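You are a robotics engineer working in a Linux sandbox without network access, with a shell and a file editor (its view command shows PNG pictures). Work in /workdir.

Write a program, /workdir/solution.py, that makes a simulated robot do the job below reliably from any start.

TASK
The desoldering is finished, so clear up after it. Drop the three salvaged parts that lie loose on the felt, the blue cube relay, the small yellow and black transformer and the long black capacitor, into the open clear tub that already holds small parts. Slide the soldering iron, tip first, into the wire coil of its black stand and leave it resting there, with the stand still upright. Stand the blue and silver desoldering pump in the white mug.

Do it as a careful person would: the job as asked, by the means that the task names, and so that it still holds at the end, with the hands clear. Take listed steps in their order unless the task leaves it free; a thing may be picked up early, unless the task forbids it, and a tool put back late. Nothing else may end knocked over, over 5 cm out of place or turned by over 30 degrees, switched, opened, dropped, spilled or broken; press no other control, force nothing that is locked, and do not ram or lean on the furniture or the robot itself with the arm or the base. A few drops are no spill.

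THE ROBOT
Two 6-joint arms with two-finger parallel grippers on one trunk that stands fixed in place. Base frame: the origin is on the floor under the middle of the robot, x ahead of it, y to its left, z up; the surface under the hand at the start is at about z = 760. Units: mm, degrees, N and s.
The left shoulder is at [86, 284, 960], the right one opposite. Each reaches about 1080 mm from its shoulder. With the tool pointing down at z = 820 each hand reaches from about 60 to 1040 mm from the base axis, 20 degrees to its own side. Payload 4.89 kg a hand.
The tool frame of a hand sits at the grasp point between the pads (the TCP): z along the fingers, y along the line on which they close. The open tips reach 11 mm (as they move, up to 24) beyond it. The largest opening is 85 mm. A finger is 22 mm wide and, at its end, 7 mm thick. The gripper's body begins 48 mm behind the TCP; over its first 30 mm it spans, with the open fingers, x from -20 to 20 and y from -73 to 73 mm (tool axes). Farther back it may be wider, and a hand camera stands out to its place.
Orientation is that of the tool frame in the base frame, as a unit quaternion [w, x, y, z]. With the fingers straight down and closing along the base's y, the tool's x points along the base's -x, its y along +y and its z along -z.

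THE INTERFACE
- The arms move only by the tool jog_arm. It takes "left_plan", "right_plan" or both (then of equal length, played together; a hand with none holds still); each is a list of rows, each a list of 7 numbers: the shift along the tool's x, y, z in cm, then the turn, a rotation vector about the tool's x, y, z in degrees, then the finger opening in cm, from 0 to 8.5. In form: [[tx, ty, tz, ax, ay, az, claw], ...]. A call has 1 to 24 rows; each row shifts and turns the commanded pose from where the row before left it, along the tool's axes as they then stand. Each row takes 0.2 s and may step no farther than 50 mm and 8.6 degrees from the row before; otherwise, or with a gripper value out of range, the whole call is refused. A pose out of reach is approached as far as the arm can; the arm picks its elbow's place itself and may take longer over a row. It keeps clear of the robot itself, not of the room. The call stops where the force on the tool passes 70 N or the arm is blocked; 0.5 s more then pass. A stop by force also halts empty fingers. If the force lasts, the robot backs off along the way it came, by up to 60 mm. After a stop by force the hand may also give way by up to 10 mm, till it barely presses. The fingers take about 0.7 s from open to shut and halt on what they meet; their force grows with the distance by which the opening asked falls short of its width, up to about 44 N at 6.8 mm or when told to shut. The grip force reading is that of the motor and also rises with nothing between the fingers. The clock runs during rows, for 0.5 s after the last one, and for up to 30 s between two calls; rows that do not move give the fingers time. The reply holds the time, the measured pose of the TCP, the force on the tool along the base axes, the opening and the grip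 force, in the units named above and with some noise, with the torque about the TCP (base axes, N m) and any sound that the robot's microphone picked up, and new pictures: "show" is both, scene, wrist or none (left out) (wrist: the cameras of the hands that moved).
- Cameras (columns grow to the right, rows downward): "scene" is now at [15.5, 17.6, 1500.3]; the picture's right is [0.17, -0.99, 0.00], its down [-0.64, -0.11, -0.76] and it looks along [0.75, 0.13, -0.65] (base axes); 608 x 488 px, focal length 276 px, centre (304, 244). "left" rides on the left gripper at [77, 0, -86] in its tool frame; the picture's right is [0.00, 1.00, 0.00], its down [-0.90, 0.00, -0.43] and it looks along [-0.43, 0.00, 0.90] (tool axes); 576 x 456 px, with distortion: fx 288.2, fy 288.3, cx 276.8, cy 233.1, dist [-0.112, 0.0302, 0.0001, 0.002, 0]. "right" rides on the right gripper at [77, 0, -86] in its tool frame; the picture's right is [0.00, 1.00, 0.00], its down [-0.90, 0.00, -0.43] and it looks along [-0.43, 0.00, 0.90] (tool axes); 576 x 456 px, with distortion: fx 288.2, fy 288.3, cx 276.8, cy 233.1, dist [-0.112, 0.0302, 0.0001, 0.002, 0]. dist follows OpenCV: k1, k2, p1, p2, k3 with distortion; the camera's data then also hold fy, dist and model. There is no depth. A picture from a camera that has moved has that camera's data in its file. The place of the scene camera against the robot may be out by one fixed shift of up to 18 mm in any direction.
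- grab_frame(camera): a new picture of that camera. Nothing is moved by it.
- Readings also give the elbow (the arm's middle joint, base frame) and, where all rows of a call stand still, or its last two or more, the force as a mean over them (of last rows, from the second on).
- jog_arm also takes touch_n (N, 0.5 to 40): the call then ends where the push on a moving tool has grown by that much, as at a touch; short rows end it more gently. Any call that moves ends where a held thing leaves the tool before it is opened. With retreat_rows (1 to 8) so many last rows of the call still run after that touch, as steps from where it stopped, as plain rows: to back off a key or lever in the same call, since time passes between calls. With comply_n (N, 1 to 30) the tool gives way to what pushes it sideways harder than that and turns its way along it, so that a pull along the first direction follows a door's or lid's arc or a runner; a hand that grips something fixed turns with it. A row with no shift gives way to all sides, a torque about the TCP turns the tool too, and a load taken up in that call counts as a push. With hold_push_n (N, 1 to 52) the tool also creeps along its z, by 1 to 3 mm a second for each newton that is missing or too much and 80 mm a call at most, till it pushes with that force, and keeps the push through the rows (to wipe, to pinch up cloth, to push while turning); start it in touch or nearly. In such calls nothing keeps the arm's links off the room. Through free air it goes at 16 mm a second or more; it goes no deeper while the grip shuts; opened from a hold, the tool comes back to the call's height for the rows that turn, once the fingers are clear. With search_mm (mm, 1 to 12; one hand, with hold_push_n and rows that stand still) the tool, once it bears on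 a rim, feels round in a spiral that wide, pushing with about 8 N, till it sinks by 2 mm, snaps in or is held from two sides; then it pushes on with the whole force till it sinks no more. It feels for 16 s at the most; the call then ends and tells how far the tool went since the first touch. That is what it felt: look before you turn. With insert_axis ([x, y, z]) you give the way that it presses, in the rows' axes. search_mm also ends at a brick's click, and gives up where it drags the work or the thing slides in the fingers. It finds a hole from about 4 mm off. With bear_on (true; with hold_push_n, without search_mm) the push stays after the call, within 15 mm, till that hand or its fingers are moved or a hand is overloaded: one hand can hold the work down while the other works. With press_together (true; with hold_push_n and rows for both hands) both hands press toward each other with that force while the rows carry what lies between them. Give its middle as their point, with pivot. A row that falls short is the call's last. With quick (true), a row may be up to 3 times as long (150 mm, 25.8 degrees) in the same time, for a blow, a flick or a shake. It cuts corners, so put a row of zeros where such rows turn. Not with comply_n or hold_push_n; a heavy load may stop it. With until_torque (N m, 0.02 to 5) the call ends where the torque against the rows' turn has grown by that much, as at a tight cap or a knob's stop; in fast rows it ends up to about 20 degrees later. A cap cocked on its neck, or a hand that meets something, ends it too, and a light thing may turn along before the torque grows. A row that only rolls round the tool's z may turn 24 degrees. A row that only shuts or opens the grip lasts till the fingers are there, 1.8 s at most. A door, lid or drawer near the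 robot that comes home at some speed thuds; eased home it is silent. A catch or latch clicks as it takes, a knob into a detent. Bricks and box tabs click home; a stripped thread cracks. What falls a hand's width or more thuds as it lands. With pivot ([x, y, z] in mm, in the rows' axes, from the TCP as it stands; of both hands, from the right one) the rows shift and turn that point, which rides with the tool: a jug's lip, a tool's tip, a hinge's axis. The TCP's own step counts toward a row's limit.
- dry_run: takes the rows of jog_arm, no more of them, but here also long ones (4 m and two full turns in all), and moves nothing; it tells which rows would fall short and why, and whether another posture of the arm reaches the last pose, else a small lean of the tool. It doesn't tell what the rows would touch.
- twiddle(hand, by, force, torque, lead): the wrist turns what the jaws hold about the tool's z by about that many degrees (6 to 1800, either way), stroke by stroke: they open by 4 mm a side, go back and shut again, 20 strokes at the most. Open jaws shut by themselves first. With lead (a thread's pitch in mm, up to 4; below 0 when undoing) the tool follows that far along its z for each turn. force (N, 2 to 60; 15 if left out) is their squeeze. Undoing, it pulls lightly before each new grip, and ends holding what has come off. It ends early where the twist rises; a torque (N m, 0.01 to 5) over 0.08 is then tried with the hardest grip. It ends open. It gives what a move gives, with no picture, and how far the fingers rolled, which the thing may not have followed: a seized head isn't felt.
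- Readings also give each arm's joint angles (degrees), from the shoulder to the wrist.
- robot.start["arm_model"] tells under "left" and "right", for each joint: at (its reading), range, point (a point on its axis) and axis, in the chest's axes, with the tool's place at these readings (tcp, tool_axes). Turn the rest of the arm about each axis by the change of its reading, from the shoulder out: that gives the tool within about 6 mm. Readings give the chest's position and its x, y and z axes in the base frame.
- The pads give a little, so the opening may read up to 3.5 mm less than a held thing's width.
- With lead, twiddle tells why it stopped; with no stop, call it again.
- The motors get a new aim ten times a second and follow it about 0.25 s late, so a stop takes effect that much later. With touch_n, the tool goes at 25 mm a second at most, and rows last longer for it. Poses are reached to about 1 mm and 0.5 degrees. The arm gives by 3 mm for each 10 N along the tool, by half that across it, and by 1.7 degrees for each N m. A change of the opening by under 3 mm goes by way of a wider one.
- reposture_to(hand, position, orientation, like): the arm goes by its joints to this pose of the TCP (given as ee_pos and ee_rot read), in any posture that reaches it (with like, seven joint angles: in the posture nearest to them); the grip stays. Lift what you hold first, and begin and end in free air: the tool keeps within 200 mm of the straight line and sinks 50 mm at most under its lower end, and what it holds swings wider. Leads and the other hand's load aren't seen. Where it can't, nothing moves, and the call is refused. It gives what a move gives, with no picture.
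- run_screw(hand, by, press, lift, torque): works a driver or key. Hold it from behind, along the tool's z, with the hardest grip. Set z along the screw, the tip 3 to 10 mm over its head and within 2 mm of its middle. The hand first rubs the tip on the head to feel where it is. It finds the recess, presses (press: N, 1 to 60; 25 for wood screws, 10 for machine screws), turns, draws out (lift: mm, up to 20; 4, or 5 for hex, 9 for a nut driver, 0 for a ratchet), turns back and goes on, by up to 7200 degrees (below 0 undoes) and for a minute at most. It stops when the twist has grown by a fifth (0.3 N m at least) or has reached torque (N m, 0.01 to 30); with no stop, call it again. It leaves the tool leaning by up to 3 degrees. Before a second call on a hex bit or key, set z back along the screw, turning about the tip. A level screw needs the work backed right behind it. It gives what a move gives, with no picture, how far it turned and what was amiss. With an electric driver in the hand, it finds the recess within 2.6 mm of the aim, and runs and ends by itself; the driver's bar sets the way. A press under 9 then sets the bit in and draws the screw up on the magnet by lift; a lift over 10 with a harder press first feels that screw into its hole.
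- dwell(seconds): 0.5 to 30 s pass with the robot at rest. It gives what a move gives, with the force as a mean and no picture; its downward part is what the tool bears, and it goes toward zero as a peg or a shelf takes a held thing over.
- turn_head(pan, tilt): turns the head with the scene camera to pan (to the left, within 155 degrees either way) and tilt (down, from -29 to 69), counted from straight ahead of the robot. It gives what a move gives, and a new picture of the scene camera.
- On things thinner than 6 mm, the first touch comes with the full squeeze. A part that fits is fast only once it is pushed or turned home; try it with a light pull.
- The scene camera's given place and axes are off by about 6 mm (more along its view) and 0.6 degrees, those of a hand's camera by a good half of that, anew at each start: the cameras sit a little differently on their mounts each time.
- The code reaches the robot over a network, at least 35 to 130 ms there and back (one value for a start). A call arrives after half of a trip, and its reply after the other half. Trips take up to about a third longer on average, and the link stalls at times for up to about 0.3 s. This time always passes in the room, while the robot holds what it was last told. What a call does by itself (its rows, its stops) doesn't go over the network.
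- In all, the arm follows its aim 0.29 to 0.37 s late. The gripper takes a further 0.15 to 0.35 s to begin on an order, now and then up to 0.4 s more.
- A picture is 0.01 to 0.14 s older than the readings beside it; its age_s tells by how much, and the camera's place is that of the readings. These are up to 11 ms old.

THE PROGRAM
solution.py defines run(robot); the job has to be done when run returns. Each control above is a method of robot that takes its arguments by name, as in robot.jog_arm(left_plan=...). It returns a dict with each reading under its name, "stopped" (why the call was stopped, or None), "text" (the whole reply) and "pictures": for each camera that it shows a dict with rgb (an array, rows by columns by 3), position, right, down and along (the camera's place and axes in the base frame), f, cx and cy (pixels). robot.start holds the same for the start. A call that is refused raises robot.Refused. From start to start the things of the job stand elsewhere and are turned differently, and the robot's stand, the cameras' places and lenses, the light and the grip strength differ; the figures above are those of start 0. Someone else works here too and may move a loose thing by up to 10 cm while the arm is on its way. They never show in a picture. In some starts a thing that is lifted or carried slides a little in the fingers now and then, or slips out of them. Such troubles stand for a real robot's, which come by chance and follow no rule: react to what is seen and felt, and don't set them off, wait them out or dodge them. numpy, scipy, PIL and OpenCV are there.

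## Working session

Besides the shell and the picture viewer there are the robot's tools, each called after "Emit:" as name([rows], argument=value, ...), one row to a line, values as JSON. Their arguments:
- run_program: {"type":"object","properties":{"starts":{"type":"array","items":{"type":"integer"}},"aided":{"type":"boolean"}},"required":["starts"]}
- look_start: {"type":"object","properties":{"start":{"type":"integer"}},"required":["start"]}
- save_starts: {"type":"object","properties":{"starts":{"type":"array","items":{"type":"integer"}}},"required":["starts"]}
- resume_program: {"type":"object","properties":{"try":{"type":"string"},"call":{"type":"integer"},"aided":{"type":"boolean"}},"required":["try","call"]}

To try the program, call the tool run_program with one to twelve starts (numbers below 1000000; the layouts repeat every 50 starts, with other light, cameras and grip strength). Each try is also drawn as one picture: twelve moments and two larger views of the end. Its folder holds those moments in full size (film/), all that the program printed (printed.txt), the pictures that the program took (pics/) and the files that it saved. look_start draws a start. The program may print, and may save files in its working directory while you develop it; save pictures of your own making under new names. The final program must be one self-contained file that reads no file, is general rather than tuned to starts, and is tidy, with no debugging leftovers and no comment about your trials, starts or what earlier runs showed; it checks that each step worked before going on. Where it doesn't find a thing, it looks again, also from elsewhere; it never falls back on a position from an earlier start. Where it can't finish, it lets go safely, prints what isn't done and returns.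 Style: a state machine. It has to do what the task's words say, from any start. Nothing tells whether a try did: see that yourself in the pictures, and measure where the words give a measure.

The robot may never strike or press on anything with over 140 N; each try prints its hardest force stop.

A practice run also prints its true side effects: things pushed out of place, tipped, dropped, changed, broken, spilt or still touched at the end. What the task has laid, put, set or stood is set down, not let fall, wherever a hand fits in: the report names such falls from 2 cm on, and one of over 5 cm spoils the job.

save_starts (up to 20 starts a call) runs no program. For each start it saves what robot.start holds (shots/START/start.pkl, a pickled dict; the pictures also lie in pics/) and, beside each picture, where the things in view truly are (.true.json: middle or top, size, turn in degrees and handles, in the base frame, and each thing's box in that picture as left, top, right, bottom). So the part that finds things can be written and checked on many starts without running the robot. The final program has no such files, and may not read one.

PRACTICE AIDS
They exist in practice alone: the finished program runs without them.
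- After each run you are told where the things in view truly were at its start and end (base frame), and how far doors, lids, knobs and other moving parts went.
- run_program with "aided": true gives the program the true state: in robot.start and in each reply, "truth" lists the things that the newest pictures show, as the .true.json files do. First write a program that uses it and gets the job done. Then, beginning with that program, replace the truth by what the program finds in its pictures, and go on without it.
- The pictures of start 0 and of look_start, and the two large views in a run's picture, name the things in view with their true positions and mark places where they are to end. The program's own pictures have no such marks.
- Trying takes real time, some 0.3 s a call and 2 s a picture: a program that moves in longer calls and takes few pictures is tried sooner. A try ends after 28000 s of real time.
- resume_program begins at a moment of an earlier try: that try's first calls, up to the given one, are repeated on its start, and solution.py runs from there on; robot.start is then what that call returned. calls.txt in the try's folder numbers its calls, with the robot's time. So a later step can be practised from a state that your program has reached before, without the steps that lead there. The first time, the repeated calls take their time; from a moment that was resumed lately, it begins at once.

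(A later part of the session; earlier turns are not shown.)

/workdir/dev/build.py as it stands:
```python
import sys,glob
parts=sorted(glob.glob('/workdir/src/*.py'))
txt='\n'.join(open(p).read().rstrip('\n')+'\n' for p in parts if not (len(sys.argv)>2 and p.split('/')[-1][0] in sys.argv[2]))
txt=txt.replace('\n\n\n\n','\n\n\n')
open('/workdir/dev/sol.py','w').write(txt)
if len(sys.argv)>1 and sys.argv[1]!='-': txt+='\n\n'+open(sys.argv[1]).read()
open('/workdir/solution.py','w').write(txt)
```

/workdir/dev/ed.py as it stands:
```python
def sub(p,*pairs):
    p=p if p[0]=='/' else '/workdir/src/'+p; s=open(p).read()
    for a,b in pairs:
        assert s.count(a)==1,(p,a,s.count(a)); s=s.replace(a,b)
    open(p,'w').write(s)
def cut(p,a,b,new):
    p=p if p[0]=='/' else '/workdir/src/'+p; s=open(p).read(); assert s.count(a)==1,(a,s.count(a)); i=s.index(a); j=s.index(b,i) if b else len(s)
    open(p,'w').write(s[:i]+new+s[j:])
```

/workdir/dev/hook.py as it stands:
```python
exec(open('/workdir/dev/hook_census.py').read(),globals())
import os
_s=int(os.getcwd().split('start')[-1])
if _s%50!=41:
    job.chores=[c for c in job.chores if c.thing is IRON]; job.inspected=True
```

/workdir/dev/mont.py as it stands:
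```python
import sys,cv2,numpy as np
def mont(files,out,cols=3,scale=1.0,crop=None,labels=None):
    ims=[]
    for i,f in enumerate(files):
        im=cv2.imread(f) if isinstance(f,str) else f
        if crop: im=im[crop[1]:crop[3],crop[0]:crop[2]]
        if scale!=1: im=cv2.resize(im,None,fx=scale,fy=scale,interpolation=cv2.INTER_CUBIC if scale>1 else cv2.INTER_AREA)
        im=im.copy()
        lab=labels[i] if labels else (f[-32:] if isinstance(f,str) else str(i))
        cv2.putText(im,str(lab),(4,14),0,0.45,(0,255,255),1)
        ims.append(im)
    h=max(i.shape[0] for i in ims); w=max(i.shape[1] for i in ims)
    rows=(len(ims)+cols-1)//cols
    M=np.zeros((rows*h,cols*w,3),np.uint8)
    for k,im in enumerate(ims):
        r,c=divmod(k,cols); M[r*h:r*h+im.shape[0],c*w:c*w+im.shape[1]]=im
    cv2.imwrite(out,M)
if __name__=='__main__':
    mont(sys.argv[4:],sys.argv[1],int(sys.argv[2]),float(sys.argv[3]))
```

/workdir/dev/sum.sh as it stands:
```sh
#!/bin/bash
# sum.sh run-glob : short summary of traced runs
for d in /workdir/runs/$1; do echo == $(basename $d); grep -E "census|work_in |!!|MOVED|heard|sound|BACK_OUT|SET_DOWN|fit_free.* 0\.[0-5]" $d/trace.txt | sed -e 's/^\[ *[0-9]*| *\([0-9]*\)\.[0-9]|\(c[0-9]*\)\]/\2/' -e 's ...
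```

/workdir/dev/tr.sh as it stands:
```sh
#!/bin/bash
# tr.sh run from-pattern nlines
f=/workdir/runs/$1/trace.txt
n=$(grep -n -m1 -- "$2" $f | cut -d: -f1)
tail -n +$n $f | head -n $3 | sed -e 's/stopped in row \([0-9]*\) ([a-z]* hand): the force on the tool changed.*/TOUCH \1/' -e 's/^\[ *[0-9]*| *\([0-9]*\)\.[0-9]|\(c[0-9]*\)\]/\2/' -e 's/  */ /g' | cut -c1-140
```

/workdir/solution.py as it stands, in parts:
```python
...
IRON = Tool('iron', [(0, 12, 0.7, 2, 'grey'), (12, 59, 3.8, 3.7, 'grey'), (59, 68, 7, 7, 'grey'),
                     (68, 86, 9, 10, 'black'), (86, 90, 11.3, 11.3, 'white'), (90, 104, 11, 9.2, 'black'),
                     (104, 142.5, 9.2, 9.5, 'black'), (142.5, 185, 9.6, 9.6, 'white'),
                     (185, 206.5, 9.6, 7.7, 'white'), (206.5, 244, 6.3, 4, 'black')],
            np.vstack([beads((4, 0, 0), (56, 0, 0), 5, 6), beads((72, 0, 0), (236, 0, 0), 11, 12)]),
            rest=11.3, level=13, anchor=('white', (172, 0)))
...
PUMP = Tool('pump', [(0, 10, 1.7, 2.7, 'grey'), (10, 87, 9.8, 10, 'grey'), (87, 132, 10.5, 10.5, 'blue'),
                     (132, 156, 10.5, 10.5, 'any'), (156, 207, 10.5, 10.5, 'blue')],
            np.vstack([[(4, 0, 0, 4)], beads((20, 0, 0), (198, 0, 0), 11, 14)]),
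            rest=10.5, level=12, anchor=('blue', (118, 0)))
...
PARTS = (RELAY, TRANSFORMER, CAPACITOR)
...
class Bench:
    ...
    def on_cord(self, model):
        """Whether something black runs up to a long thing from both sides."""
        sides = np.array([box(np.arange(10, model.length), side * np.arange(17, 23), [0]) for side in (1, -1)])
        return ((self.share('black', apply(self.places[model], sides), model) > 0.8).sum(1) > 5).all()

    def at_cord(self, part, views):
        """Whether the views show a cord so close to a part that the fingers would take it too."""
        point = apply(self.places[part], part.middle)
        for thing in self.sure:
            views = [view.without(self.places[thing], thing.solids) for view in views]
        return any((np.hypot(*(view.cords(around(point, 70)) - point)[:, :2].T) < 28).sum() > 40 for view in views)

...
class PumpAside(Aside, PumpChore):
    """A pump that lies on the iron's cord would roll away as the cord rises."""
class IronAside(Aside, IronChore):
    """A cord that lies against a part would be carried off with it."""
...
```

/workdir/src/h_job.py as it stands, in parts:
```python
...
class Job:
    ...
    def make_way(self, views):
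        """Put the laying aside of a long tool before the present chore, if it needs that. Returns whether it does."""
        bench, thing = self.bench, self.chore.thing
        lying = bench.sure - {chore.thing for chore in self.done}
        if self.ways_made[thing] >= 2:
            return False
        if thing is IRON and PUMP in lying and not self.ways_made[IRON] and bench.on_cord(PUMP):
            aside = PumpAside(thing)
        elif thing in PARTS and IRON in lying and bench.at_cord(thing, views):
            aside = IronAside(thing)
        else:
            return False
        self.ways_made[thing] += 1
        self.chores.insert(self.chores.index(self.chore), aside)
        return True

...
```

```bash
cd /workdir; dev/sum.sh '064*'; dev/tr.sh 064_start47 HOIST 48; dev/tr.sh 064_start41 make_way 40
```

```text
== 064_start41
c64 SET_DOWN iron
c206 ease work_in release 68 70 70 70 70 69 70 71 70 71 70 70 71 71 71 71 70 70 75 82 82 84 uv [-0.6 1.2] 
c259 W census
== 064_start47
c56 !! Snag("stopped in row 10 (right hand): the force on the tool changed by as much as was asked; the commanded pose now lies on the row's line, as 
c71 !! Trouble('the iron is not in line with the stand')
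c96 ease work_in release 74 81 85 85 uv [ 0.3 -0. ] 
c109 W census cartridge fuse 16mm 12deg;
== 064_start97
c57 !! Snag("stopped in row 10 (right hand): the force on the tool changed by as much as was asked; the commanded pose now lies on the row's line, as 
c70 !! Trouble('the iron is not in line with the stand')
c95 ease work_in release 74 82 85 85 uv [-0.3 -0.4] 
c108 W census cartridge fuse 28mm 7deg;
c53 HOIST iron
c54 jog right [ 590.7 -333.1 945.3] F [ 0. -0.8 -0.8] w 18.3 
c55 jog right [ 609.3 -340.1 1108.5] F [-1.2 -0.8 -2.3] w 18.3 TOUCH 10
c56 !! Snag("TOUCH 10
c56 RECOVER iron
c56 RELOCATE iron
c57 gaze left True [-25.2 40. 389. ]
c58 find stand 0.89 [ 787.2 -86.1 -116.7] err [ 0.2 -0.2 0.3] tilt 0
c58 UNHOOK iron
c58 cord_return [ 534. -772.2 0. ]
c59 jog right [ 590.8 -333.3 945.5] F [ 0.2 -0.4 -0.5] w 18.3 
c60 jog right [ 531.8 -771.3 1021.6] F [-0.4 0.7 -0.7] w 18.3 
c60 soar [ 531.8 -771.3 1021.6] from [ 534. -772.2 0. ]
c60 HOIST iron
c61 jog right [ 531.8 -773.9 1199.9] F [-0.3 0.3 -0.6] w 18.3 
c61 soar [ 531.8 -773.9 1199.9] from [ 531.8 -771.3 1021.6]
c62 jog right [ 817.4 -442.2 1138.6] F [-0.6 0.1 -0.6] w 18.3 
c63 jog right [ 861.1 -144.9 1138.3] F [ 0. -0.1 -0.6] w 18.3 
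c63 soar [ 861.1 -144.9 1138.3] from [ 922.1 -146.6 1011.6]
c63 CARRY iron
c65 jog right [ 922.9 -146.7 1051.7] F [ 0. -0.4 -1.2] w 18.3 
c66 jog right [ 921.8 -147.6 1011.5] F [ 0.1 -0.2 -1.2] w 18.3 
c66 carry seat [ 871.5 -121.2 939.1] z [ 2.4 2. -9.5]
c66 ALIGN iron
c69 gaze left True [-125.9 130.8 179.6]
c71 measure_hold tip [121.9 0. 72.1] axis [-24.4] err [-2.6 0.1 3.1 -1.4] tilt 35
c71 track stand 0.88 err [-0.1 -0.7 0.9] tilt 0
c71 stand at err [-0.1 -0.7 0.9] tilt 0
c71 !! Trouble('the iron is not in line with the stand')
c71 RECOVER iron
c71 RELOCATE iron
c73 gaze left True [ -0.7 49.1 387.9]
c74 find stand 0.89 [ 787. -86. -116.8] err [-0. -0.1 0.2] tilt 0
c74 CARRY iron
c76 jog right [ 922.2 -147.2 1018. ] F [ 0.1 -1.7 -0.4] w 18.3 
c77 jog right [ 919.3 -146.5 1044.2] F [-0.6 -0.6 -0.9] w 18.3 
c78 jog right [ 919.5 -146.5 1006.6] F [ 0.1 0.9 -1.1] w 18.3 
c78 carry seat [ 868.6 -119.8 933.6] z [ 5.2 1.3 -8.4]
c78 ALIGN iron
c78 gaze left False False
c79 gaze left True [ 29.8 212.1 239.8]
c81 measure_hold tip [124.9 0. 68.5] axis [-20.3] err [-0.5 0.6 -1.9 0.3] tilt 51
c81 track stand 0.84 err [ 0.3 -0.4 0.6] tilt 0
c81 stand at err [ 0.3 -0.4 0.6] tilt 0
c84 measure_hold tip [124.3 0. 67.1] axis [-20.3] err [-0.6 -0.2 -0.7 0.4] tilt 55
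c84 track stand 0.85 err [-0.2 -1.4 0.6] tilt 0
c84 stand at err [-0. -0.8 0.3] tilt 0
c85 LOWER iron
c48 make_way True
c48 OVERLOOK iron
c48 best_grip right [ 596.1 -158.2 787.5] yaw -86 pitch 42 roll 0
c51 gaze right True [ 17. -25.3 328.7]
c52 find mug 0.00 None
c52 find mug 0.01 [820. -40. 0.] err [-108.5 -120.9 0. ] tilt 0
c52 find tub 0.00 None
c52 find tub 0.00 None
c52 track stand 0.83 err [ 1.4 -0.3 0.1] tilt 0
c52 APPROACH iron
c52 best_grip right [ 596.1 -158.2 787.5] yaw -86 pitch 42 roll 0
c57 find mug 0.00 None
c57 find mug 0.00 None
c57 find tub 0.00 None
c57 find tub 0.00 None
c57 track stand 0.00
c57 find stand 0.00 None
c57 track iron 0.87 err [ 0. -1.2 0.3 -0.4] tilt 0
c57 best_grip right [ 595.4 -158.2 787.5] yaw -86 pitch 42 roll 0
c58 GRASP iron
c60 track iron 0.74 err [-0.1 -0.2 0.3 -0.4] tilt 0
c61 jog right [ 594.9 -157.4 788. ] F [ 0.4 0.3 -0.1] w 35.6 
c62 track iron 0.34 err [-0.1 0. 0.3 -0.4] tilt 0
c63 set_claw right 0 -> 18.4
c64 SET_ASIDE iron
c64 aside [ 42.1 -101.6 0. ]
c64 SET_DOWN iron
c65 jog right [ 594.3 -158.4 944.3] F [-0.3 0.1 -0.3] w 18.4 
c66 jog right [ 635.5 -262. 944.9] F [ 0.6 -0.7 -0.1] w 18.4 
c67 jog right [ 636. -261. 838.4] F [-0.4 -0.2 -1.1] w 18.4 
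c68 jog right [ 636.9 -260.6 787.9] F [0. 0.5 0.6] w 18.4 TOUCH 14
c71 track iron 0.86 err [ 0.4 -0.5 0.1 -0.5] tilt 19
c71 OVERLOOK relay
c71 best_grip right [569. -19.7 786.5] yaw 107 pitch 48 roll 0
c74 gaze right True [-15.4 25.5 327.8]
c75 find mug 0.00 None
c75 find mug 0.00 None
c75 find tub 0.43 [698. 288. 0.] err [0. 0. 0.] tilt 0
c75 track stand 0.00
c75 find stand 0.86 [735.3 -86.6 61.9] err [ -1.7 -0.7 178.9] tilt 0
```

```bash
cd /workdir/dev && python - <<'E'
from ed import *
cut('h_job.py','''        bench, thing = self.bench, self.chore.thing
        lying''','''        else:
            return False
        self.ways_made''','''        bench, thing, made = self.bench, self.chore.thing, self.ways_made[self.chore.thing]
        loose = set(bench.places) - {chore.thing for chore in self.done}
        if thing is IRON and made < 1 and PUMP in loose & bench.sure and bench.on_cord(PUMP):
            aside = PumpAside(thing)
        elif thing in PARTS and made < 2 and IRON in loose and bench.at_cord(thing, views):
            aside = IronAside(thing)
''')
E
python build.py && cd .. && awk 'length>120{print FILENAME": "FNR}' solution.py; python -m pyflakes solution.py 2>&1 | head; python -c "import solution" && diff dev/final_v2.py solution.py | grep -c '^>' ; rm -rf __pycache__
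```

```text
python3.13: No module named pyflakes
95
```

Emit:
run_program(starts=[401,404,418,419,420,421,424,432,441,447])

```text
start 401: the program ran to its end; ended at 512 s after 254 calls; force stops 0; side effects: none; picture: runs/065_start401/film.png
truly, at the start (base frame, mm): small yellow transformer middle [780.0, -80.0, 768.0], turned 90.0 degrees; clear parts tub middle [657.0, -217.0, 788.0], turned 163.0 degrees; blue relay middle [770.0, 71.0, 767.0], turned 178.0 degrees; long black capacitor middle [880.0, -70.0, 766.0], turned 90.0 degrees; soldering iron middle [912.0, 220.0, 771.0], turned -69.0 degrees; iron stand coil top [654.0, 127.0, 803.0], turned 63.0 degrees; blue desoldering pump middle [821.0, 23.0, 773.0], turned -170.0 degrees; mug middle [564.0, -34.0, 807.0], turned -5.0 degrees; soldering iron stand middle [651.0, 142.0, 818.0], turned 63.0 degrees; black speaker cabinet middle [739.0, -427.0, 945.0], turned 90.0 degrees; lid middle [515.0, -180.0, 812.0], turned 90.0 degrees; lidded spare tub middle [515.0, -180.0, 787.0], turned 90.0 degrees; tweezers leg middle [498.0, 136.0, 764.0], turned to -0.0 degrees (shut 0.0, open 5.0); steel tweezers middle [492.0, 145.0, 764.0], turned 90.0 degrees; pale yellow disc capacitor middle [635.0, -215.0, 776.0], turned -177.0 degrees; black flux brush middle [469.0, 272.0, 764.0], turned 93.0 degrees
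truly, at the end (base frame, mm): small yellow transformer middle [649.0, -198.0, 774.0], turned -69.0 degrees; clear parts tub middle [657.0, -217.0, 788.0], turned 163.0 degrees; blue relay middle [673.0, -224.0, 774.0], turned 5.0 degrees; long black capacitor middle [643.0, -234.0, 777.0], turned 133.0 degrees; soldering iron middle [589.0, 164.0, 895.0], turned 149.0 degrees; iron stand coil top [654.0, 127.0, 803.0], turned 63.0 degrees; blue desoldering pump middle [528.0, -49.0, 856.0], turned -137.0 degrees; mug middle [564.0, -34.0, 807.0], turned -5.0 degrees; soldering iron stand middle [651.0, 142.0, 818.0], turned 63.0 degrees; lid middle [270.0, -695.0, 970.0], turned 120.0 degrees; blue box capacitor middle [367.0, 352.0, 770.0], turned 90.0 degrees; black relay middle [362.0, 327.0, 771.0], turned 90.0 degrees; yellow box capacitor middle [328.0, 340.0, 770.0], turned 90.0 degrees; yellow taped choke middle [334.0, 310.0, 770.0], turned 90.0 degrees; sponge middle [510.0, -400.0, 776.0]; brown can capacitor middle [310.0, 308.0, 770.0], turned 90.0 degrees
truly, parts that move: tweezers leg turns from 0 (shut) to 5 (open) degrees: -0 at the start, -0 to -0 on the way, -0 at the end; desoldering pump plunger slides from 0 (shut) to 48 (open) mm: 45 at the start, 45 to 45 on the way, 45 at the end; brass wool slides from 0 (shut) to 14 (open) mm: -0 at the start, -0 to -0 on the way, -0 at the end; soldering iron heat dial turns from 0 (shut) to 250 (open) degrees: 150 at the start, 150 to 150 on the way, 150 at the end; desoldering pump release button slides from 0 (shut) to 3 (open) mm: -0 at the start, -0 to -0 on the way, -0 at the end
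grasp: the pump has moved

start 404: the program ran to its end; ended at 453 s after 206 calls; force stops 0; side effects: none; picture: runs/065_start404/film.png
truly, at the start (base frame, mm): small yellow transformer middle [620.0, 180.0, 768.0], turned -90.0 degrees; clear parts tub middle [775.0, 142.0, 788.0], turned 27.0 degrees; blue relay middle [530.0, 19.0, 767.0], turned 138.0 degrees; long black capacitor middle [520.0, 170.0, 766.0], turned -90.0 degrees; soldering iron middle [662.0, -315.0, 771.0], turned -90.0 degrees; iron stand coil top [746.0, -27.0, 803.0], turned -117.0 degrees; blue desoldering pump middle [579.0, 71.0, 770.0], turned -1.0 degrees; mug middle [940.0, 136.0, 807.0], turned 84.0 degrees; soldering iron stand middle [749.0, -42.0, 818.0], turned -117.0 degrees; black speaker cabinet middle [661.0, 527.0, 945.0], turned -90.0 degrees; rosin lump middle [618.0, 300.0, 764.0], turned -90.0 degrees; desoldering pump release button middle [574.0, 71.0, 784.0], slid to -0.0 (shut 0.0, open 3.0); brass wool middle [765.0, -200.0, 781.0], slid to -0.0 (shut 0.0, open 14.0); desoldering pump plunger middle [615.0, 70.0, 774.0], slid to 45.0 (shut 0.0, open 48.0); brass wool tip cleaner middle [765.0, -200.0, 775.0], turned -90.0 degrees; soldering iron heat dial middle [662.0, -372.0, 780.0], turned to 150.0 degrees (shut 0.0, open 250.0)
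truly, at the end (base frame, mm): small yellow transformer middle [771.0, 172.0, 772.0], turned 69.0 degrees; clear parts tub middle [775.0, 142.0, 788.0], turned 27.0 degrees; blue relay middle [790.0, 130.0, 771.0], turned -171.0 degrees; long black capacitor middle [770.0, 135.0, 776.0], turned 96.0 degrees; soldering iron middle [813.0, -61.0, 894.0], turned -27.0 degrees; iron stand coil top [746.0, -27.0, 803.0], turned -117.0 degrees; blue desoldering pump middle [957.0, 133.0, 856.0], turned 34.0 degrees; mug middle [940.0, 136.0, 807.0], turned 84.0 degrees; soldering iron stand middle [749.0, -42.0, 818.0], turned -117.0 degrees; black speaker cabinet middle [661.0, 527.0, 945.0], turned -90.0 degrees; penlight battery middle [500.0, -470.0, 767.0], turned -90.0 degrees
truly, parts that move: desoldering pump release button slides from 0 (shut) to 3 (open) mm: -0 at the start, -0 to -0 on the way, -0 at the end; brass wool slides from 0 (shut) to 14 (open) mm: -0 at the start, -0 to -0 on the way, -0 at the end; desoldering pump plunger slides from 0 (shut) to 48 (open) mm: 45 at the start, 45 to 45 on the way, 45 at the end; soldering iron heat dial turns from 0 (shut) to 250 (open) degrees: 150 at the start, 150 to 150 on the way, 150 at the end; left bench drawer slides from 0 (shut) to 320 (open) mm: 92 at the start, 92 to 92 on the way, 92 at the end; tweezers leg turns from 0 (shut) to 5 (open) degrees: -0 at the start, -0 to -0 on the way, -0 at the end

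start 418: the program ran to its end; ended at 430 s after 201 calls; force stops 0; side effects: none; picture: runs/065_start418/film.png
truly, at the start (base frame, mm): small yellow transformer middle [670.0, 180.0, 768.0], turned -90.0 degrees; clear parts tub middle [795.0, 300.0, 788.0], turned -49.0 degrees; blue relay middle [567.0, 270.0, 767.0], turned -161.0 degrees; long black capacitor middle [570.0, 170.0, 766.0], turned -90.0 degrees; soldering iron middle [614.0, -135.0, 771.0], turned 73.0 degrees; iron stand coil top [796.0, -27.0, 803.0], turned -117.0 degrees; blue desoldering pump middle [630.0, 86.0, 770.0], turned -3.0 degrees; mug middle [953.0, 116.0, 807.0], turned -179.0 degrees; soldering iron stand middle [799.0, -42.0, 818.0], turned -117.0 degrees; black speaker cabinet middle [711.0, 527.0, 945.0], turned -90.0 degrees; soldering iron heat dial middle [631.0, -81.0, 780.0], turned to 150.0 degrees (shut 0.0, open 250.0); soldering iron cord middle [646.0, -252.0, 766.0]; desoldering pump release button middle [626.0, 100.0, 770.0], slid to -0.0 (shut 0.0, open 3.0); desoldering pump plunger middle [666.0, 88.0, 771.0], slid to 45.0 (shut 0.0, open 48.0); repair note middle [500.0, -223.0, 693.0]; brass wool middle [815.0, -200.0, 781.0], slid to -0.0 (shut 0.0, open 14.0)
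truly, at the end (base frame, mm): small yellow transformer middle [807.0, 315.0, 771.0], turned -119.0 degrees; clear parts tub middle [795.0, 300.0, 788.0], turned -49.0 degrees; blue relay middle [821.0, 304.0, 772.0], turned 52.0 degrees; long black capacitor middle [795.0, 318.0, 782.0], turned -13.0 degrees; soldering iron middle [865.0, -61.0, 894.0], turned -26.0 degrees; iron stand coil top [797.0, -27.0, 803.0], turned -117.0 degrees; blue desoldering pump middle [992.0, 126.0, 856.0], turned 25.0 degrees; mug middle [953.0, 116.0, 807.0], turned -179.0 degrees; soldering iron stand middle [800.0, -42.0, 818.0], turned -117.0 degrees; black speaker cabinet middle [711.0, 527.0, 945.0], turned -90.0 degrees
truly, parts that move: soldering iron heat dial turns from 0 (shut) to 250 (open) degrees: 150 at the start, 150 to 150 on the way, 150 at the end; desoldering pump release button slides from 0 (shut) to 3 (open) mm: -0 at the start, -0 to -0 on the way, -0 at the end; desoldering pump plunger slides from 0 (shut) to 48 (open) mm: 45 at the start, 45 to 45 on the way, 45 at the end; brass wool slides from 0 (shut) to 14 (open) mm: -0 at the start, -0 to -0 on the way, -0 at the end; tweezers leg turns from 0 (shut) to 5 (open) degrees: -0 at the start, -0 to -0 on the way, -0 at the end

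start 419: the program ran to its end; ended at 431 s after 203 calls; force stops 0; side effects: none; picture: runs/065_start419/film.png
truly, at the start (base frame, mm): small yellow transformer middle [620.0, 230.0, 768.0], turned -90.0 degrees; clear parts tub middle [749.0, 347.0, 788.0], turned 154.0 degrees; blue relay middle [461.0, 116.0, 767.0], turned 25.0 degrees; long black capacitor middle [520.0, 220.0, 766.0], turned -90.0 degrees; soldering iron middle [663.0, -225.0, 771.0], turned -84.0 degrees; iron stand coil top [746.0, 23.0, 803.0], turned -117.0 degrees; blue desoldering pump middle [579.0, 121.0, 770.0], turned -1.0 degrees; mug middle [933.0, 169.0, 807.0], turned -164.0 degrees; soldering iron stand middle [749.0, 8.0, 818.0], turned -117.0 degrees; soldering iron heat dial middle [669.0, -282.0, 780.0], turned to 150.0 degrees (shut 0.0, open 250.0); brass wool middle [765.0, -150.0, 781.0], slid to -0.0 (shut 0.0, open 14.0); brass wool tip cleaner middle [765.0, -150.0, 775.0], turned -90.0 degrees; black speaker cabinet middle [661.0, 577.0, 945.0], turned -90.0 degrees; desoldering pump release button middle [574.0, 121.0, 784.0], slid to -0.0 (shut 0.0, open 3.0); rosin lump middle [618.0, 350.0, 764.0], turned -90.0 degrees; solder wire reel middle [852.0, -263.0, 774.0], turned -110.0 degrees
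truly, at the end (base frame, mm): small yellow transformer middle [746.0, 352.0, 770.0], turned -52.0 degrees; clear parts tub middle [746.0, 342.0, 788.0], turned 150.0 degrees; blue relay middle [761.0, 366.0, 771.0], turned -60.0 degrees; long black capacitor middle [743.0, 349.0, 783.0], turned -15.0 degrees; soldering iron middle [813.0, -10.0, 894.0], turned -27.0 degrees; iron stand coil top [745.0, 24.0, 803.0], turned -117.0 degrees; blue desoldering pump middle [966.0, 191.0, 856.0], turned 48.0 degrees; mug middle [933.0, 169.0, 807.0], turned -164.0 degrees; soldering iron stand middle [749.0, 9.0, 818.0], turned -117.0 degrees; black speaker cabinet middle [661.0, 577.0, 945.0], turned -90.0 degrees; penlight battery middle [506.0, -420.0, 767.0], turned -90.0 degrees
truly, parts that move: soldering iron heat dial turns from 0 (shut) to 250 (open) degrees: 150 at the start, 150 to 150 on the way, 150 at the end; brass wool slides from 0 (shut) to 14 (open) mm: -0 at the start, -0 to -0 on the way, -0 at the end; desoldering pump release button slides from 0 (shut) to 3 (open) mm: -0 at the start, -0 to -0 on the way, -0 at the end; desoldering pump plunger slides from 0 (shut) to 48 (open) mm: 45 at the start, 45 to 45 on the way, 45 at the end; tweezers leg turns from 0 (shut) to 5 (open) degrees: -0 at the start, -0 to -0 on the way, -0 at the end; left bench drawer slides from 0 (shut) to 320 (open) mm: 92 at the start, 92 to 92 on the way, 92 at the end

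start 420: the program ran to its end; ended at 482 s after 217 calls; force stops 0; side effects: none; picture: runs/065_start420/film.png
truly, at the start (base frame, mm): small yellow transformer middle [780.0, -80.0, 768.0], turned 90.0 degrees; clear parts tub middle [675.0, -160.0, 788.0], turned -135.0 degrees; blue relay middle [661.0, -253.0, 767.0], turned -54.0 degrees; long black capacitor middle [880.0, -70.0, 766.0], turned 90.0 degrees; soldering iron middle [865.0, 192.0, 771.0], turned -30.0 degrees; iron stand coil top [654.0, 127.0, 803.0], turned 63.0 degrees; blue desoldering pump middle [821.0, 29.0, 770.0], turned 179.0 degrees; mug middle [519.0, -15.0, 807.0], turned -155.0 degrees; soldering iron stand middle [651.0, 142.0, 818.0], turned 63.0 degrees; lid middle [515.0, -180.0, 812.0], turned 90.0 degrees; brass wool middle [635.0, 300.0, 781.0], slid to -0.0 (shut 0.0, open 14.0); brass wool tip cleaner middle [635.0, 300.0, 775.0], turned 90.0 degrees; tweezers leg middle [498.0, 136.0, 764.0], turned to -0.0 degrees (shut 0.0, open 5.0); steel tweezers middle [492.0, 145.0, 764.0], turned 90.0 degrees; black speaker cabinet middle [739.0, -427.0, 945.0], turned 90.0 degrees; lidded spare tub middle [515.0, -180.0, 787.0], turned 90.0 degrees
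truly, at the end (base frame, mm): small yellow transformer middle [667.0, -155.0, 772.0], turned -16.0 degrees; clear parts tub middle [676.0, -160.0, 788.0], turned -136.0 degrees; blue relay middle [691.0, -152.0, 774.0], turned -18.0 degrees; long black capacitor middle [680.0, -179.0, 782.0], turned 150.0 degrees; soldering iron middle [583.0, 161.0, 895.0], turned 154.0 degrees; iron stand coil top [652.0, 128.0, 803.0], turned 64.0 degrees; blue desoldering pump middle [531.0, 16.0, 856.0], turned 94.0 degrees; mug middle [519.0, -15.0, 807.0], turned -155.0 degrees; soldering iron stand middle [648.0, 143.0, 818.0], turned 64.0 degrees; soldering iron heat dial middle [556.0, 185.0, 940.0], turned to 150.0 degrees (shut 0.0, open 250.0); lid middle [270.0, -695.0, 970.0], turned 120.0 degrees; soldering iron cord middle [517.0, 415.0, 828.0]; blue box capacitor middle [367.0, 352.0, 770.0], turned 90.0 degrees; black relay middle [362.0, 327.0, 771.0], turned 90.0 degrees; yellow box capacitor middle [328.0, 340.0, 770.0], turned 90.0 degrees; yellow taped choke middle [334.0, 310.0, 770.0], turned 90.0 degrees
truly, parts that move: brass wool slides from 0 (shut) to 14 (open) mm: -0 at the start, -0 to -0 on the way, -0 at the end; tweezers leg turns from 0 (shut) to 5 (open) degrees: -0 at the start, -0 to -0 on the way, -0 at the end; desoldering pump plunger slides from 0 (shut) to 48 (open) mm: 45 at the start, 45 to 45 on the way, 45 at the end; soldering iron heat dial turns from 0 (shut) to 250 (open) degrees: 150 at the start, 150 to 150 on the way, 150 at the end; desoldering pump release button slides from 0 (shut) to 3 (open) mm: -0 at the start, -0 to -0 on the way, -0 at the end

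start 421: the program ran to its end; ended at 419 s after 199 calls; force stops 0; side effects: none; picture: runs/065_start421/film.png
truly, at the start (base frame, mm): small yellow transformer middle [570.0, 180.0, 768.0], turned -90.0 degrees; clear parts tub middle [686.0, 249.0, 788.0], turned 3.0 degrees; blue relay middle [671.0, 102.0, 767.0], turned 23.0 degrees; long black capacitor middle [470.0, 170.0, 766.0], turned -90.0 degrees; soldering iron middle [530.0, -173.0, 771.0], turned 70.0 degrees; iron stand coil top [696.0, -27.0, 803.0], turned -117.0 degrees; blue desoldering pump middle [529.0, 71.0, 770.0], turned -1.0 degrees; mug middle [828.0, 131.0, 807.0], turned -73.0 degrees; soldering iron stand middle [699.0, -42.0, 818.0], turned -117.0 degrees; black speaker cabinet middle [611.0, 528.0, 945.0], turned -90.0 degrees; soldering iron heat dial middle [549.0, -119.0, 780.0], turned to 150.0 degrees (shut 0.0, open 250.0); soldering iron cord middle [558.0, -270.0, 766.0]; rosin lump middle [568.0, 300.0, 764.0], turned -90.0 degrees; brass wool middle [715.0, -200.0, 781.0], slid to -0.0 (shut 0.0, open 14.0); black capacitor middle [662.0, 264.0, 770.0], turned 128.0 degrees; brass wool tip cleaner middle [715.0, -200.0, 775.0], turned -90.0 degrees
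truly, at the end (base frame, mm): small yellow transformer middle [692.0, 276.0, 770.0], turned -35.0 degrees; clear parts tub middle [686.0, 249.0, 788.0], turned 3.0 degrees; blue relay middle [712.0, 249.0, 786.0], turned 96.0 degrees; long black capacitor middle [684.0, 243.0, 781.0], turned -31.0 degrees; soldering iron middle [763.0, -61.0, 895.0], turned -26.0 degrees; iron stand coil top [695.0, -27.0, 803.0], turned -117.0 degrees; blue desoldering pump middle [826.0, 172.0, 856.0], turned 78.0 degrees; mug middle [828.0, 131.0, 807.0], turned -73.0 degrees; soldering iron stand middle [698.0, -42.0, 818.0], turned -117.0 degrees; black speaker cabinet middle [611.0, 528.0, 945.0], turned -90.0 degrees; penlight battery middle [450.0, -470.0, 767.0], turned -90.0 degrees; penlight battery middle [490.0, -470.0, 767.0], turned -82.0 degrees
truly, parts that move: soldering iron heat dial turns from 0 (shut) to 250 (open) degrees: 150 at the start, 150 to 150 on the way, 150 at the end; brass wool slides from 0 (shut) to 14 (open) mm: -0 at the start, -0 to -0 on the way, -0 at the end; desoldering pump release button slides from 0 (shut) to 3 (open) mm: -0 at the start, -0 to -0 on the way, -0 at the end; desoldering pump plunger slides from 0 (shut) to 48 (open) mm: 45 at the start, 45 to 45 on the way, 45 at the end; tweezers leg turns from 0 (shut) to 5 (open) degrees: -0 at the start, -0 to -0 on the way, -0 at the end

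start 424: the program ran to its end; ended at 1005 s after 463 calls; force stops 0; side effects: none; picture: runs/065_start424/film.png
truly, at the start (base frame, mm): small yellow transformer middle [570.0, 180.0, 768.0], turned -90.0 degrees; clear parts tub middle [689.0, 287.0, 788.0], turned -56.0 degrees; blue relay middle [664.0, 136.0, 767.0], turned 44.0 degrees; long black capacitor middle [470.0, 170.0, 766.0], turned -90.0 degrees; soldering iron middle [535.0, -255.0, 771.0], turned -94.0 degrees; iron stand coil top [696.0, -27.0, 803.0], turned -117.0 degrees; blue desoldering pump middle [529.0, 71.0, 770.0], turned -1.0 degrees; mug middle [871.0, 132.0, 807.0], turned -124.0 degrees; soldering iron stand middle [699.0, -42.0, 818.0], turned -117.0 degrees; black speaker cabinet middle [611.0, 528.0, 945.0], turned -90.0 degrees; rosin lump middle [568.0, 300.0, 764.0], turned -90.0 degrees; desoldering pump release button middle [524.0, 71.0, 784.0], slid to -0.0 (shut 0.0, open 3.0); black transistor middle [674.0, 310.0, 766.0], turned -6.0 degrees; pale yellow disc capacitor middle [705.0, 272.0, 776.0], turned -37.0 degrees; black capacitor middle [690.0, 316.0, 770.0], turned 69.0 degrees; desoldering pump plunger middle [565.0, 70.0, 774.0], slid to 45.0 (shut 0.0, open 48.0)
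truly, at the end (base frame, mm): small yellow transformer middle [700.0, 294.0, 783.0], turned 41.0 degrees; clear parts tub middle [689.0, 287.0, 788.0], turned -57.0 degrees; blue relay middle [681.0, 286.0, 771.0], turned 92.0 degrees; long black capacitor middle [465.0, 174.0, 777.0], turned -81.0 degrees; soldering iron middle [762.0, -61.0, 894.0], turned -26.0 degrees; iron stand coil top [694.0, -27.0, 803.0], turned -117.0 degrees; blue desoldering pump middle [909.0, 149.0, 868.0], turned 0.0 degrees; mug middle [871.0, 132.0, 807.0], turned -124.0 degrees; soldering iron stand middle [697.0, -42.0, 818.0], turned -117.0 degrees; black speaker cabinet middle [611.0, 528.0, 945.0], turned -90.0 degrees; penlight battery middle [450.0, -470.0, 767.0], turned -90.0 degrees; penlight battery middle [490.0, -470.0, 767.0], turned -82.0 degrees
truly, parts that move: desoldering pump release button slides from 0 (shut) to 3 (open) mm: -0 at the start, -0 to -0 on the way, -0 at the end; desoldering pump plunger slides from 0 (shut) to 48 (open) mm: 45 at the start, 45 to 45 on the way, 45 at the end; soldering iron heat dial turns from 0 (shut) to 250 (open) degrees: 150 at the start, 150 to 150 on the way, 150 at the end; brass wool slides from 0 (shut) to 14 (open) mm: -0 at the start, -0 to -0 on the way, -0 at the end; tweezers leg turns from 0 (shut) to 5 (open) degrees: -0 at the start, -0 to -0 on the way, -0 at the end; left bench drawer slides from 0 (shut) to 320 (open) mm: 92 at the start, 92 to 92 on the way, 92 at the end
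carry: stopped in row 6 (right hand): the held thing left the tool; the commanded pose is now the measured one
relocate: the capacitor was not found
relocate: the capacitor was not found
relocate: the capacitor was not found
relocate: the capacitor was not found
relocate: the capacitor was not found
relocate: the capacitor was not found
Not done: the capacitor into the tub

start 432: the program ran to its end; ended at 492 s after 212 calls; force stops 0; side effects: none; picture: runs/065_start432/film.png
truly, at the start (base frame, mm): small yellow transformer middle [830.0, -130.0, 768.0], turned 90.0 degrees; clear parts tub middle [724.0, -271.0, 788.0], turned 138.0 degrees; blue relay middle [705.0, -55.0, 767.0], turned 114.0 degrees; long black capacitor middle [930.0, -120.0, 766.0], turned 90.0 degrees; soldering iron middle [847.0, 277.0, 771.0], turned -150.0 degrees; iron stand coil top [704.0, 77.0, 803.0], turned 63.0 degrees; blue desoldering pump middle [871.0, -21.0, 770.0], turned 179.0 degrees; mug middle [529.0, -91.0, 807.0], turned 83.0 degrees; soldering iron stand middle [701.0, 92.0, 818.0], turned 63.0 degrees; black flux brush middle [519.0, 222.0, 764.0], turned 93.0 degrees; steel tweezers middle [542.0, 95.0, 764.0], turned 90.0 degrees; tweezers leg middle [548.0, 86.0, 764.0], turned to -0.0 degrees (shut 0.0, open 5.0); black relay middle [412.0, 277.0, 771.0], turned 90.0 degrees; green power supply board middle [400.0, 250.0, 769.0], turned 90.0 degrees; solder wire reel middle [598.0, 363.0, 774.0], turned 70.0 degrees; blue box capacitor middle [417.0, 302.0, 770.0], turned 90.0 degrees
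truly, at the end (base frame, mm): small yellow transformer middle [721.0, -264.0, 784.0], turned -63.0 degrees; clear parts tub middle [726.0, -270.0, 788.0], turned 139.0 degrees; blue relay middle [737.0, -266.0, 771.0], turned 21.0 degrees; long black capacitor middle [725.0, -289.0, 770.0], turned 110.0 degrees; soldering iron middle [637.0, 112.0, 894.0], turned 153.0 degrees; iron stand coil top [704.0, 77.0, 803.0], turned 63.0 degrees; blue desoldering pump middle [517.0, -87.0, 856.0], turned 111.0 degrees; mug middle [529.0, -91.0, 807.0], turned 83.0 degrees; soldering iron stand middle [701.0, 92.0, 818.0], turned 63.0 degrees; blue box capacitor middle [417.0, 302.0, 770.0], turned 90.0 degrees; yellow box capacitor middle [378.0, 290.0, 770.0], turned 90.0 degrees; black relay middle [412.0, 277.0, 771.0], turned 90.0 degrees; yellow taped choke middle [384.0, 260.0, 770.0], turned 90.0 degrees; brown can capacitor middle [360.0, 258.0, 770.0], turned 90.0 degrees; cross screwdriver middle [530.0, 460.0, 775.0], turned 92.0 degrees; green power supply board middle [400.0, 250.0, 769.0], turned 90.0 degrees
truly, parts that move: tweezers leg turns from 0 (shut) to 5 (open) degrees: -0 at the start, -0 to -0 on the way, -0 at the end; brass wool slides from 0 (shut) to 14 (open) mm: -0 at the start, -0 to -0 on the way, -0 at the end; soldering iron heat dial turns from 0 (shut) to 250 (open) degrees: 150 at the start, 150 to 150 on the way, 150 at the end; desoldering pump plunger slides from 0 (shut) to 48 (open) mm: 45 at the start, 45 to 45 on the way, 45 at the end; desoldering pump release button slides from 0 (shut) to 3 (open) mm: -0 at the start, -0 to -0 on the way, -0 at the end; left bench drawer slides from 0 (shut) to 320 (open) mm: 92 at the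 start, 92 to 92 on the way, 92 at the end

start 441: the program ran to its end; ended at 566 s after 249 calls; force stops 0; side effects: none; picture: runs/065_start441/film.png
truly, at the start (base frame, mm): small yellow transformer middle [620.0, 130.0, 768.0], turned -90.0 degrees; clear parts tub middle [698.0, 288.0, 788.0], turned -93.0 degrees; blue relay middle [564.0, -5.0, 767.0], turned -66.0 degrees; long black capacitor middle [520.0, 120.0, 766.0], turned -90.0 degrees; soldering iron middle [597.0, -183.0, 771.0], turned 94.0 degrees; iron stand coil top [746.0, -77.0, 803.0], turned -117.0 degrees; blue desoldering pump middle [579.0, 21.0, 770.0], turned -1.0 degrees; mug middle [935.0, 63.0, 807.0], turned -70.0 degrees; soldering iron stand middle [749.0, -92.0, 818.0], turned -117.0 degrees; black speaker cabinet middle [661.0, 478.0, 945.0], turned -90.0 degrees; soldering iron heat dial middle [593.0, -126.0, 781.0], turned to 150.0 degrees (shut 0.0, open 250.0); desoldering pump release button middle [574.0, 21.0, 784.0], slid to -0.0 (shut 0.0, open 3.0); small black capacitor middle [679.0, 297.0, 769.0], turned -97.0 degrees; soldering iron cord middle [572.0, -323.0, 772.0]; desoldering pump plunger middle [615.0, 20.0, 774.0], slid to 45.0 (shut 0.0, open 48.0); small yellow capacitor middle [678.0, 308.0, 766.0], turned -86.0 degrees
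truly, at the end (base frame, mm): small yellow transformer middle [711.0, 305.0, 781.0], turned -148.0 degrees; clear parts tub middle [698.0, 288.0, 788.0], turned -93.0 degrees; long black capacitor middle [688.0, 282.0, 775.0], turned 109.0 degrees; soldering iron middle [813.0, -112.0, 897.0], turned -26.0 degrees; iron stand coil top [744.0, -77.0, 803.0], turned -118.0 degrees; blue desoldering pump middle [953.0, 85.0, 856.0], turned 5.0 degrees; mug middle [935.0, 63.0, 807.0], turned -70.0 degrees; soldering iron stand middle [747.0, -92.0, 818.0], turned -118.0 degrees; black speaker cabinet middle [661.0, 478.0, 945.0], turned -90.0 degrees
truly, parts that move: soldering iron heat dial turns from 0 (shut) to 250 (open) degrees: 150 at the start, 150 to 150 on the way, 150 at the end; desoldering pump release button slides from 0 (shut) to 3 (open) mm: -0 at the start, -0 to -0 on the way, -0 at the end; desoldering pump plunger slides from 0 (shut) to 48 (open) mm: 45 at the start, 45 to 45 on the way, 45 at the end; brass wool slides from 0 (shut) to 14 (open) mm: -0 at the start, -0 to -0 on the way, -0 at the end; tweezers leg turns from 0 (shut) to 5 (open) degrees: -0 at the start, -0 to -0 on the way, -0 at the end; left bench drawer slides from 0 (shut) to 320 (open) mm: 92 at the start, 92 to 92 on the way, 92 at the end

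start 447: the program ran to its end; ended at 465 s after 206 calls; force stops 0; side effects: none; picture: runs/065_start447/film.png
truly, at the start (base frame, mm): small yellow transformer middle [670.0, 130.0, 768.0], turned -90.0 degrees; clear parts tub middle [762.0, 246.0, 788.0], turned 81.0 degrees; blue relay middle [700.0, 162.0, 767.0], turned 87.0 degrees; long black capacitor middle [570.0, 120.0, 766.0], turned -90.0 degrees; soldering iron middle [595.0, -308.0, 771.0], turned -100.0 degrees; iron stand coil top [796.0, -77.0, 803.0], turned -117.0 degrees; blue desoldering pump middle [629.0, 21.0, 770.0], turned -1.0 degrees; mug middle [805.0, 76.0, 807.0], turned -103.0 degrees; soldering iron stand middle [799.0, -92.0, 818.0], turned -117.0 degrees; black speaker cabinet middle [711.0, 477.0, 945.0], turned -90.0 degrees; soldering iron heat dial middle [585.0, -365.0, 780.0], turned to 150.0 degrees (shut 0.0, open 250.0); desoldering pump release button middle [624.0, 21.0, 784.0], slid to -0.0 (shut 0.0, open 3.0); brass wool middle [815.0, -250.0, 781.0], slid to -0.0 (shut 0.0, open 14.0); rosin lump middle [668.0, 250.0, 764.0], turned -90.0 degrees; desoldering pump plunger middle [665.0, 20.0, 774.0], slid to 45.0 (shut 0.0, open 48.0); brass wool tip cleaner middle [815.0, -250.0, 775.0], turned -90.0 degrees
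truly, at the end (base frame, mm): small yellow transformer middle [773.0, 255.0, 786.0], turned -51.0 degrees; clear parts tub middle [762.0, 246.0, 788.0], turned 81.0 degrees; blue relay middle [782.0, 249.0, 773.0], turned 97.0 degrees; long black capacitor middle [760.0, 240.0, 778.0], turned 10.0 degrees; soldering iron middle [864.0, -113.0, 895.0], turned -28.0 degrees; iron stand coil top [796.0, -78.0, 803.0], turned -117.0 degrees; blue desoldering pump middle [830.0, 83.0, 856.0], turned -33.0 degrees; mug middle [805.0, 76.0, 807.0], turned -103.0 degrees; soldering iron stand middle [800.0, -93.0, 818.0], turned -117.0 degrees; black speaker cabinet middle [711.0, 477.0, 945.0], turned -90.0 degrees
truly, parts that move: soldering iron heat dial turns from 0 (shut) to 250 (open) degrees: 150 at the start, 150 to 150 on the way, 150 at the end; desoldering pump release button slides from 0 (shut) to 3 (open) mm: -0 at the start, -0 to -0 on the way, -0 at the end; brass wool slides from 0 (shut) to 14 (open) mm: -0 at the start, -0 to -0 on the way, -0 at the end; desoldering pump plunger slides from 0 (shut) to 48 (open) mm: 45 at the start, 45 to 45 on the way, 45 at the end; tweezers leg turns from 0 (shut) to 5 (open) degrees: -0 at the start, -0 to -0 on the way, -0 at the end; left bench drawer slides from 0 (shut) to 320 (open) mm: 92 at the start, 92 to 92 on the way, 92 at the end
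hoist: stopped in row 10 (right hand): the force on the tool changed by as much as was asked; the commanded pose now lies on the row's line, as far along as the tool got
```

```bash
cd /workdir && cp solution.py dev/final_v3.py; ls runs/065_start424/pics | grep png | sed -n 30,52p | tr '\n' ' '; echo; ls runs/065_start441/pics | grep png | tr '\n' ' '; sed -n 58,206p src/d_things.py
```

```text
121_right.png 123_right.png 132_right.png 135_right.png 137_right.png 143_left.png 145_left.png 148_left.png 151_left.png 154_left.png 156_left.png 158_left.png 160_left.png 162_left.png 169_right.png 171_right.png 173_right.png 176_right.png 178_right.png 181_right.png 187_right.png 189_right.png 192_right.png 
000_left.png 000_right.png 000_scene.png 003_left.png 004_right.png 007_left.png 010_right.png 014_left.png 019_left.png 024_right.png 029_right.png 036_left.png 040_left.png 046_right.png 050_right.png 055_right.png 060_right.png 065_right.png 071_right.png 075_right.png 077_right.png 090_right.png 095_right.png 101_right.png 104_right.png 106_right.png 115_right.png 122_right.png 128_right.png 132_right.png 135_right.png 138_right.png 145_right.png 152_right.png 156_right.png 160_right.png 163_right.png 165_right.png 174_right.png 181_right.png 185_right.png 190_right.png 193_right.png 195_right.png 210_right.png 211_left.png 214_right.png 215_left.png 241_right.png 242_left.png 249_right.png 253_right.png 257_right.png 259_right.png 270_right.png 271_left.png 277_right.png 278_left.png 289_right.png 291_right.png class Solid(Shape):
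    """A thing's shape as convex pieces of known colour, to be laid over the pictures."""
    enough = 0.35

    def __init__(self, name, pieces, balls, rest, level, anchor, symmetry=360, plan=None, least=0.3, ground='felt'):
        self.name, self.pieces, self.least, self.ground = name, pieces, least, ground
        self.balls = self.footing = np.array(balls, float)
        self.rest, self.level, self.anchor, self.symmetry = rest, level, anchor, symmetry
        self.solids = [points for points, _ in pieces]
        self.corners = np.vstack(self.solids)
        self.middle = (self.corners.min(0) + self.corners.max(0)) / 2
        self.length = np.ptp(self.corners, axis=0).max()
        self.probes = self.footprint(pieces[:plan])

    def footprint(self, pieces):
        """For each colour, points that have it when the thing lies on the felt and is seen from above."""
        labels = np.zeros((600, 600), np.uint8)
        names = [self.ground] + sorted({colour for _, colour in pieces})
        for points, colour in pieces:
            cv2.fillConvexPoly(labels, cv2.convexHull((points[:, :2] + 300).round().astype(np.int32)),
                               names.index(colour))
        away = ndimage.distance_transform_edt(labels == 0)
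        areas = [(away > 5) & (away < 9)] + [labels == k for k in range(1, len(names))]
        spots = [np.argwhere(area)[:, ::-1] - 300.0 for area in areas]
        spots[0] = spots[0][np.argsort(np.arctan2(*spots[0].T))]
        return {name: s[np.linspace(0, len(s) - 1, 48).astype(int)] for name, s in zip(names, spots)}

    def loneliness(self, sectors):
        """How free the thing lies, from the felt's share around it; small things must lie free all round."""
        return sectors.mean(-1) * (0.25 + 0.75 * sectors.min(-1) if self.length < 50 else 1)

    def candidates(self, views, area):
        """The likeliest poses on the felt inside an area (x0, x1, y0, y1), best first."""
        step, names = 2.0, list(self.probes)
        pad = self.length + 12
        grid = floor_grid(area[0] - pad, area[1] + pad, area[2] - pad, area[3] + pad, TABLE + self.level, step)
        maps, known = from_above(views, names, grid)
        maps[~known] = 0.45
        colour, point = self.anchor
        stride, edge = (1 if self.length < 50 else 2), int(pad / step)
        seeds = np.zeros(known.shape, bool)
        seeds[edge:-edge:stride, edge:-edge:stride] = True
        seeds = np.argwhere(seeds & known & (maps[..., names.index(colour)] > 0.3))
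        found = []
        for yaw in np.arange(0, self.symmetry, min(15.0, 900 / self.length)):
            spin, score = turn(z=yaw)[:2, :2], 1.0
            for k, name in enumerate(names):
                offsets = np.round((self.probes[name] - point) @ spin.T / step).astype(int)
                grades = maps[seeds[:, :1] + offsets[:, 0], seeds[:, 1:] + offsets[:, 1], k]
                score = score * (0.05 + (grades.mean(1) if k else self.loneliness(grades.reshape(-1, 16, 3).mean(2))))
            found += [(score[i], yaw, *grid[tuple(seeds[i])][:2]) for i in np.argsort(-score)[:150]]
        chosen = []
        for score, yaw, x, y in sorted(found, reverse=True):
            T = shift(x, y, TABLE + self.rest) @ turn(z=yaw) @ shift(-point[0], -point[1])
            if len(chosen) == 4 or score < 0.4 * max(found)[0]:
                break
            if all(self.apart(T, other) for other in chosen):
                chosen.append(T)
        return chosen

    def apart(self, A, B):
        distance = np.linalg.norm(apply(A, self.middle) - apply(B, self.middle))
        return distance > max(20, self.length / 3) or (self.symmetry == 360 and gap(A, B)[1] > 45)

    def overlay(self, view, T):
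        """A function that paints the pieces at a pose near T, and the colour grades under that canvas."""
        pixels = view.project(apply(T, self.corners))
        size = np.array(view.seen.shape[::-1])
        low = np.clip(pixels.min(0) - 30, 0, size - 2).astype(int)
        high = np.clip(pixels.max(0) + 30, low + 2, size).astype(int)
        zoom = int(np.clip(np.sqrt(150000 / np.prod(high - low)), 1, 4))

        def cut(image):
            return cv2.resize(image[low[1]:high[1], low[0]:high[0]], None, fx=zoom, fy=zoom)

        names = sorted({colour for _, colour in self.pieces})
        splits = np.cumsum([len(p) for p in self.solids])[:-1]
        centres = np.array([p.mean(0) for p in self.solids])
        seen = cut(view.seen)

        def paint(T):
            canvas = np.zeros(seen.shape, np.uint8)
            corners = ((view.project(apply(T, self.corners)) - low + 0.5) * zoom - 0.5) * 16
            corners = np.split(corners.round().astype(np.int32), splits)
            for k in np.argsort(-np.linalg.norm(apply(T, centres) - view.eye, axis=1)):
                cv2.fillConvexPoly(canvas, cv2.convexHull(corners[k]), 1 + names.index(self.pieces[k][1]), shift=4)
            return canvas

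        return paint, seen, [cut(view.grade(n)) for n in [self.ground] + names], zoom

    def fit(self, views, T, place=None, steps=None, stiffness=0.0):
        """The pose near T that covers the thing best; `place` turns offsets into poses."""
        if place is None:
            def place(x):
                return shift(x[0], x[1]) @ T @ shift(*self.middle) @ turn(z=x[2]) @ shift(*-self.middle)
            steps = (2, 2, 300 / self.length)
        layers = []
        for view in views:
            paint, seen, grades, zoom = self.overlay(view, T)
            layers.append((paint, [(2 * grade - 1) * seen / zoom ** 2 for grade in grades[1:]]))

        def score(x):
            total, U = -np.sum(stiffness * x * x), place(x)
            for paint, gains in layers:
                canvas = paint(U)
                for k, gain in enumerate(gains):
                    mask = cv2.compare(canvas, k + 1, cv2.CMP_EQ)
                    total += cv2.mean(gain, mask)[0] * cv2.countNonZero(mask)
            return total

        return place(climb(score, steps))

    def quality(self, views, T, alone=True):
        """From 0 to 1: how well the worst of the colours agrees, and whether felt lies around."""
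        hits, areas, around = 0, 0, []
        for view in views:
            paint, seen, grades, zoom = self.overlay(view, T)
            canvas = paint(T)
            masks = [canvas == k for k in range(1, len(grades))]
            hits = hits + np.array([(grade * seen)[mask].sum() for grade, mask in zip(grades[1:], masks)]) / zoom ** 2
            areas = areas + np.array([seen[mask].sum() for mask in masks]) / zoom ** 2
            away = cv2.distanceTransform((canvas == 0).astype(np.uint8), cv2.DIST_L2, 3) / zoom
            halo = (away > 2) & (away < 6)
            if halo.any():
                spots = np.argwhere(halo)
                sector = (np.arctan2(*(spots - spots.mean(0)).T) * 8 / np.pi % 16).astype(int) % 16
                felt, known = (np.bincount(sector, w[halo], 16) for w in (grades[0] * seen, seen))
                around.append(self.loneliness((felt + 1) / (known + 1)))
        return float(np.min(hits / (areas + 5)) * (np.mean(around or 0) if alone else 1))

    def find(self, views, area, allowed=lambda T: True):
        """The best (quality, pose) in the area."""
        results = [(0.0, None)]
        for T in filter(allowed, self.candidates(views, area)):
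            best = self.showing(views, T)
            if best:
                T = self.fit(best, T)
                results.append((self.quality(best, T), T))
        return max(results, key=lambda r: r[0])

    def track(self, views, T):
        """The best (quality, pose) close to T."""
        views = self.showing(views, T)
        if not views:
            return 0.0, None
        T = self.fit(views, T)
        return self.quality(views, T, alone=self.length > 50), T
```

```bash
cd /workdir && A=runs/065_start424/pics; B=runs/065_start441/pics; python - <<E
import sys; sys.path.insert(0,'dev')
from mont import mont
mont(['$A/132_right.png','$A/135_right.png','$A/137_right.png','$B/122_right.png','$B/152_right.png','$B/181_right.png'],'view/a.png',3,2,(160,90,400,290))
E
```

```text
(no output)
```

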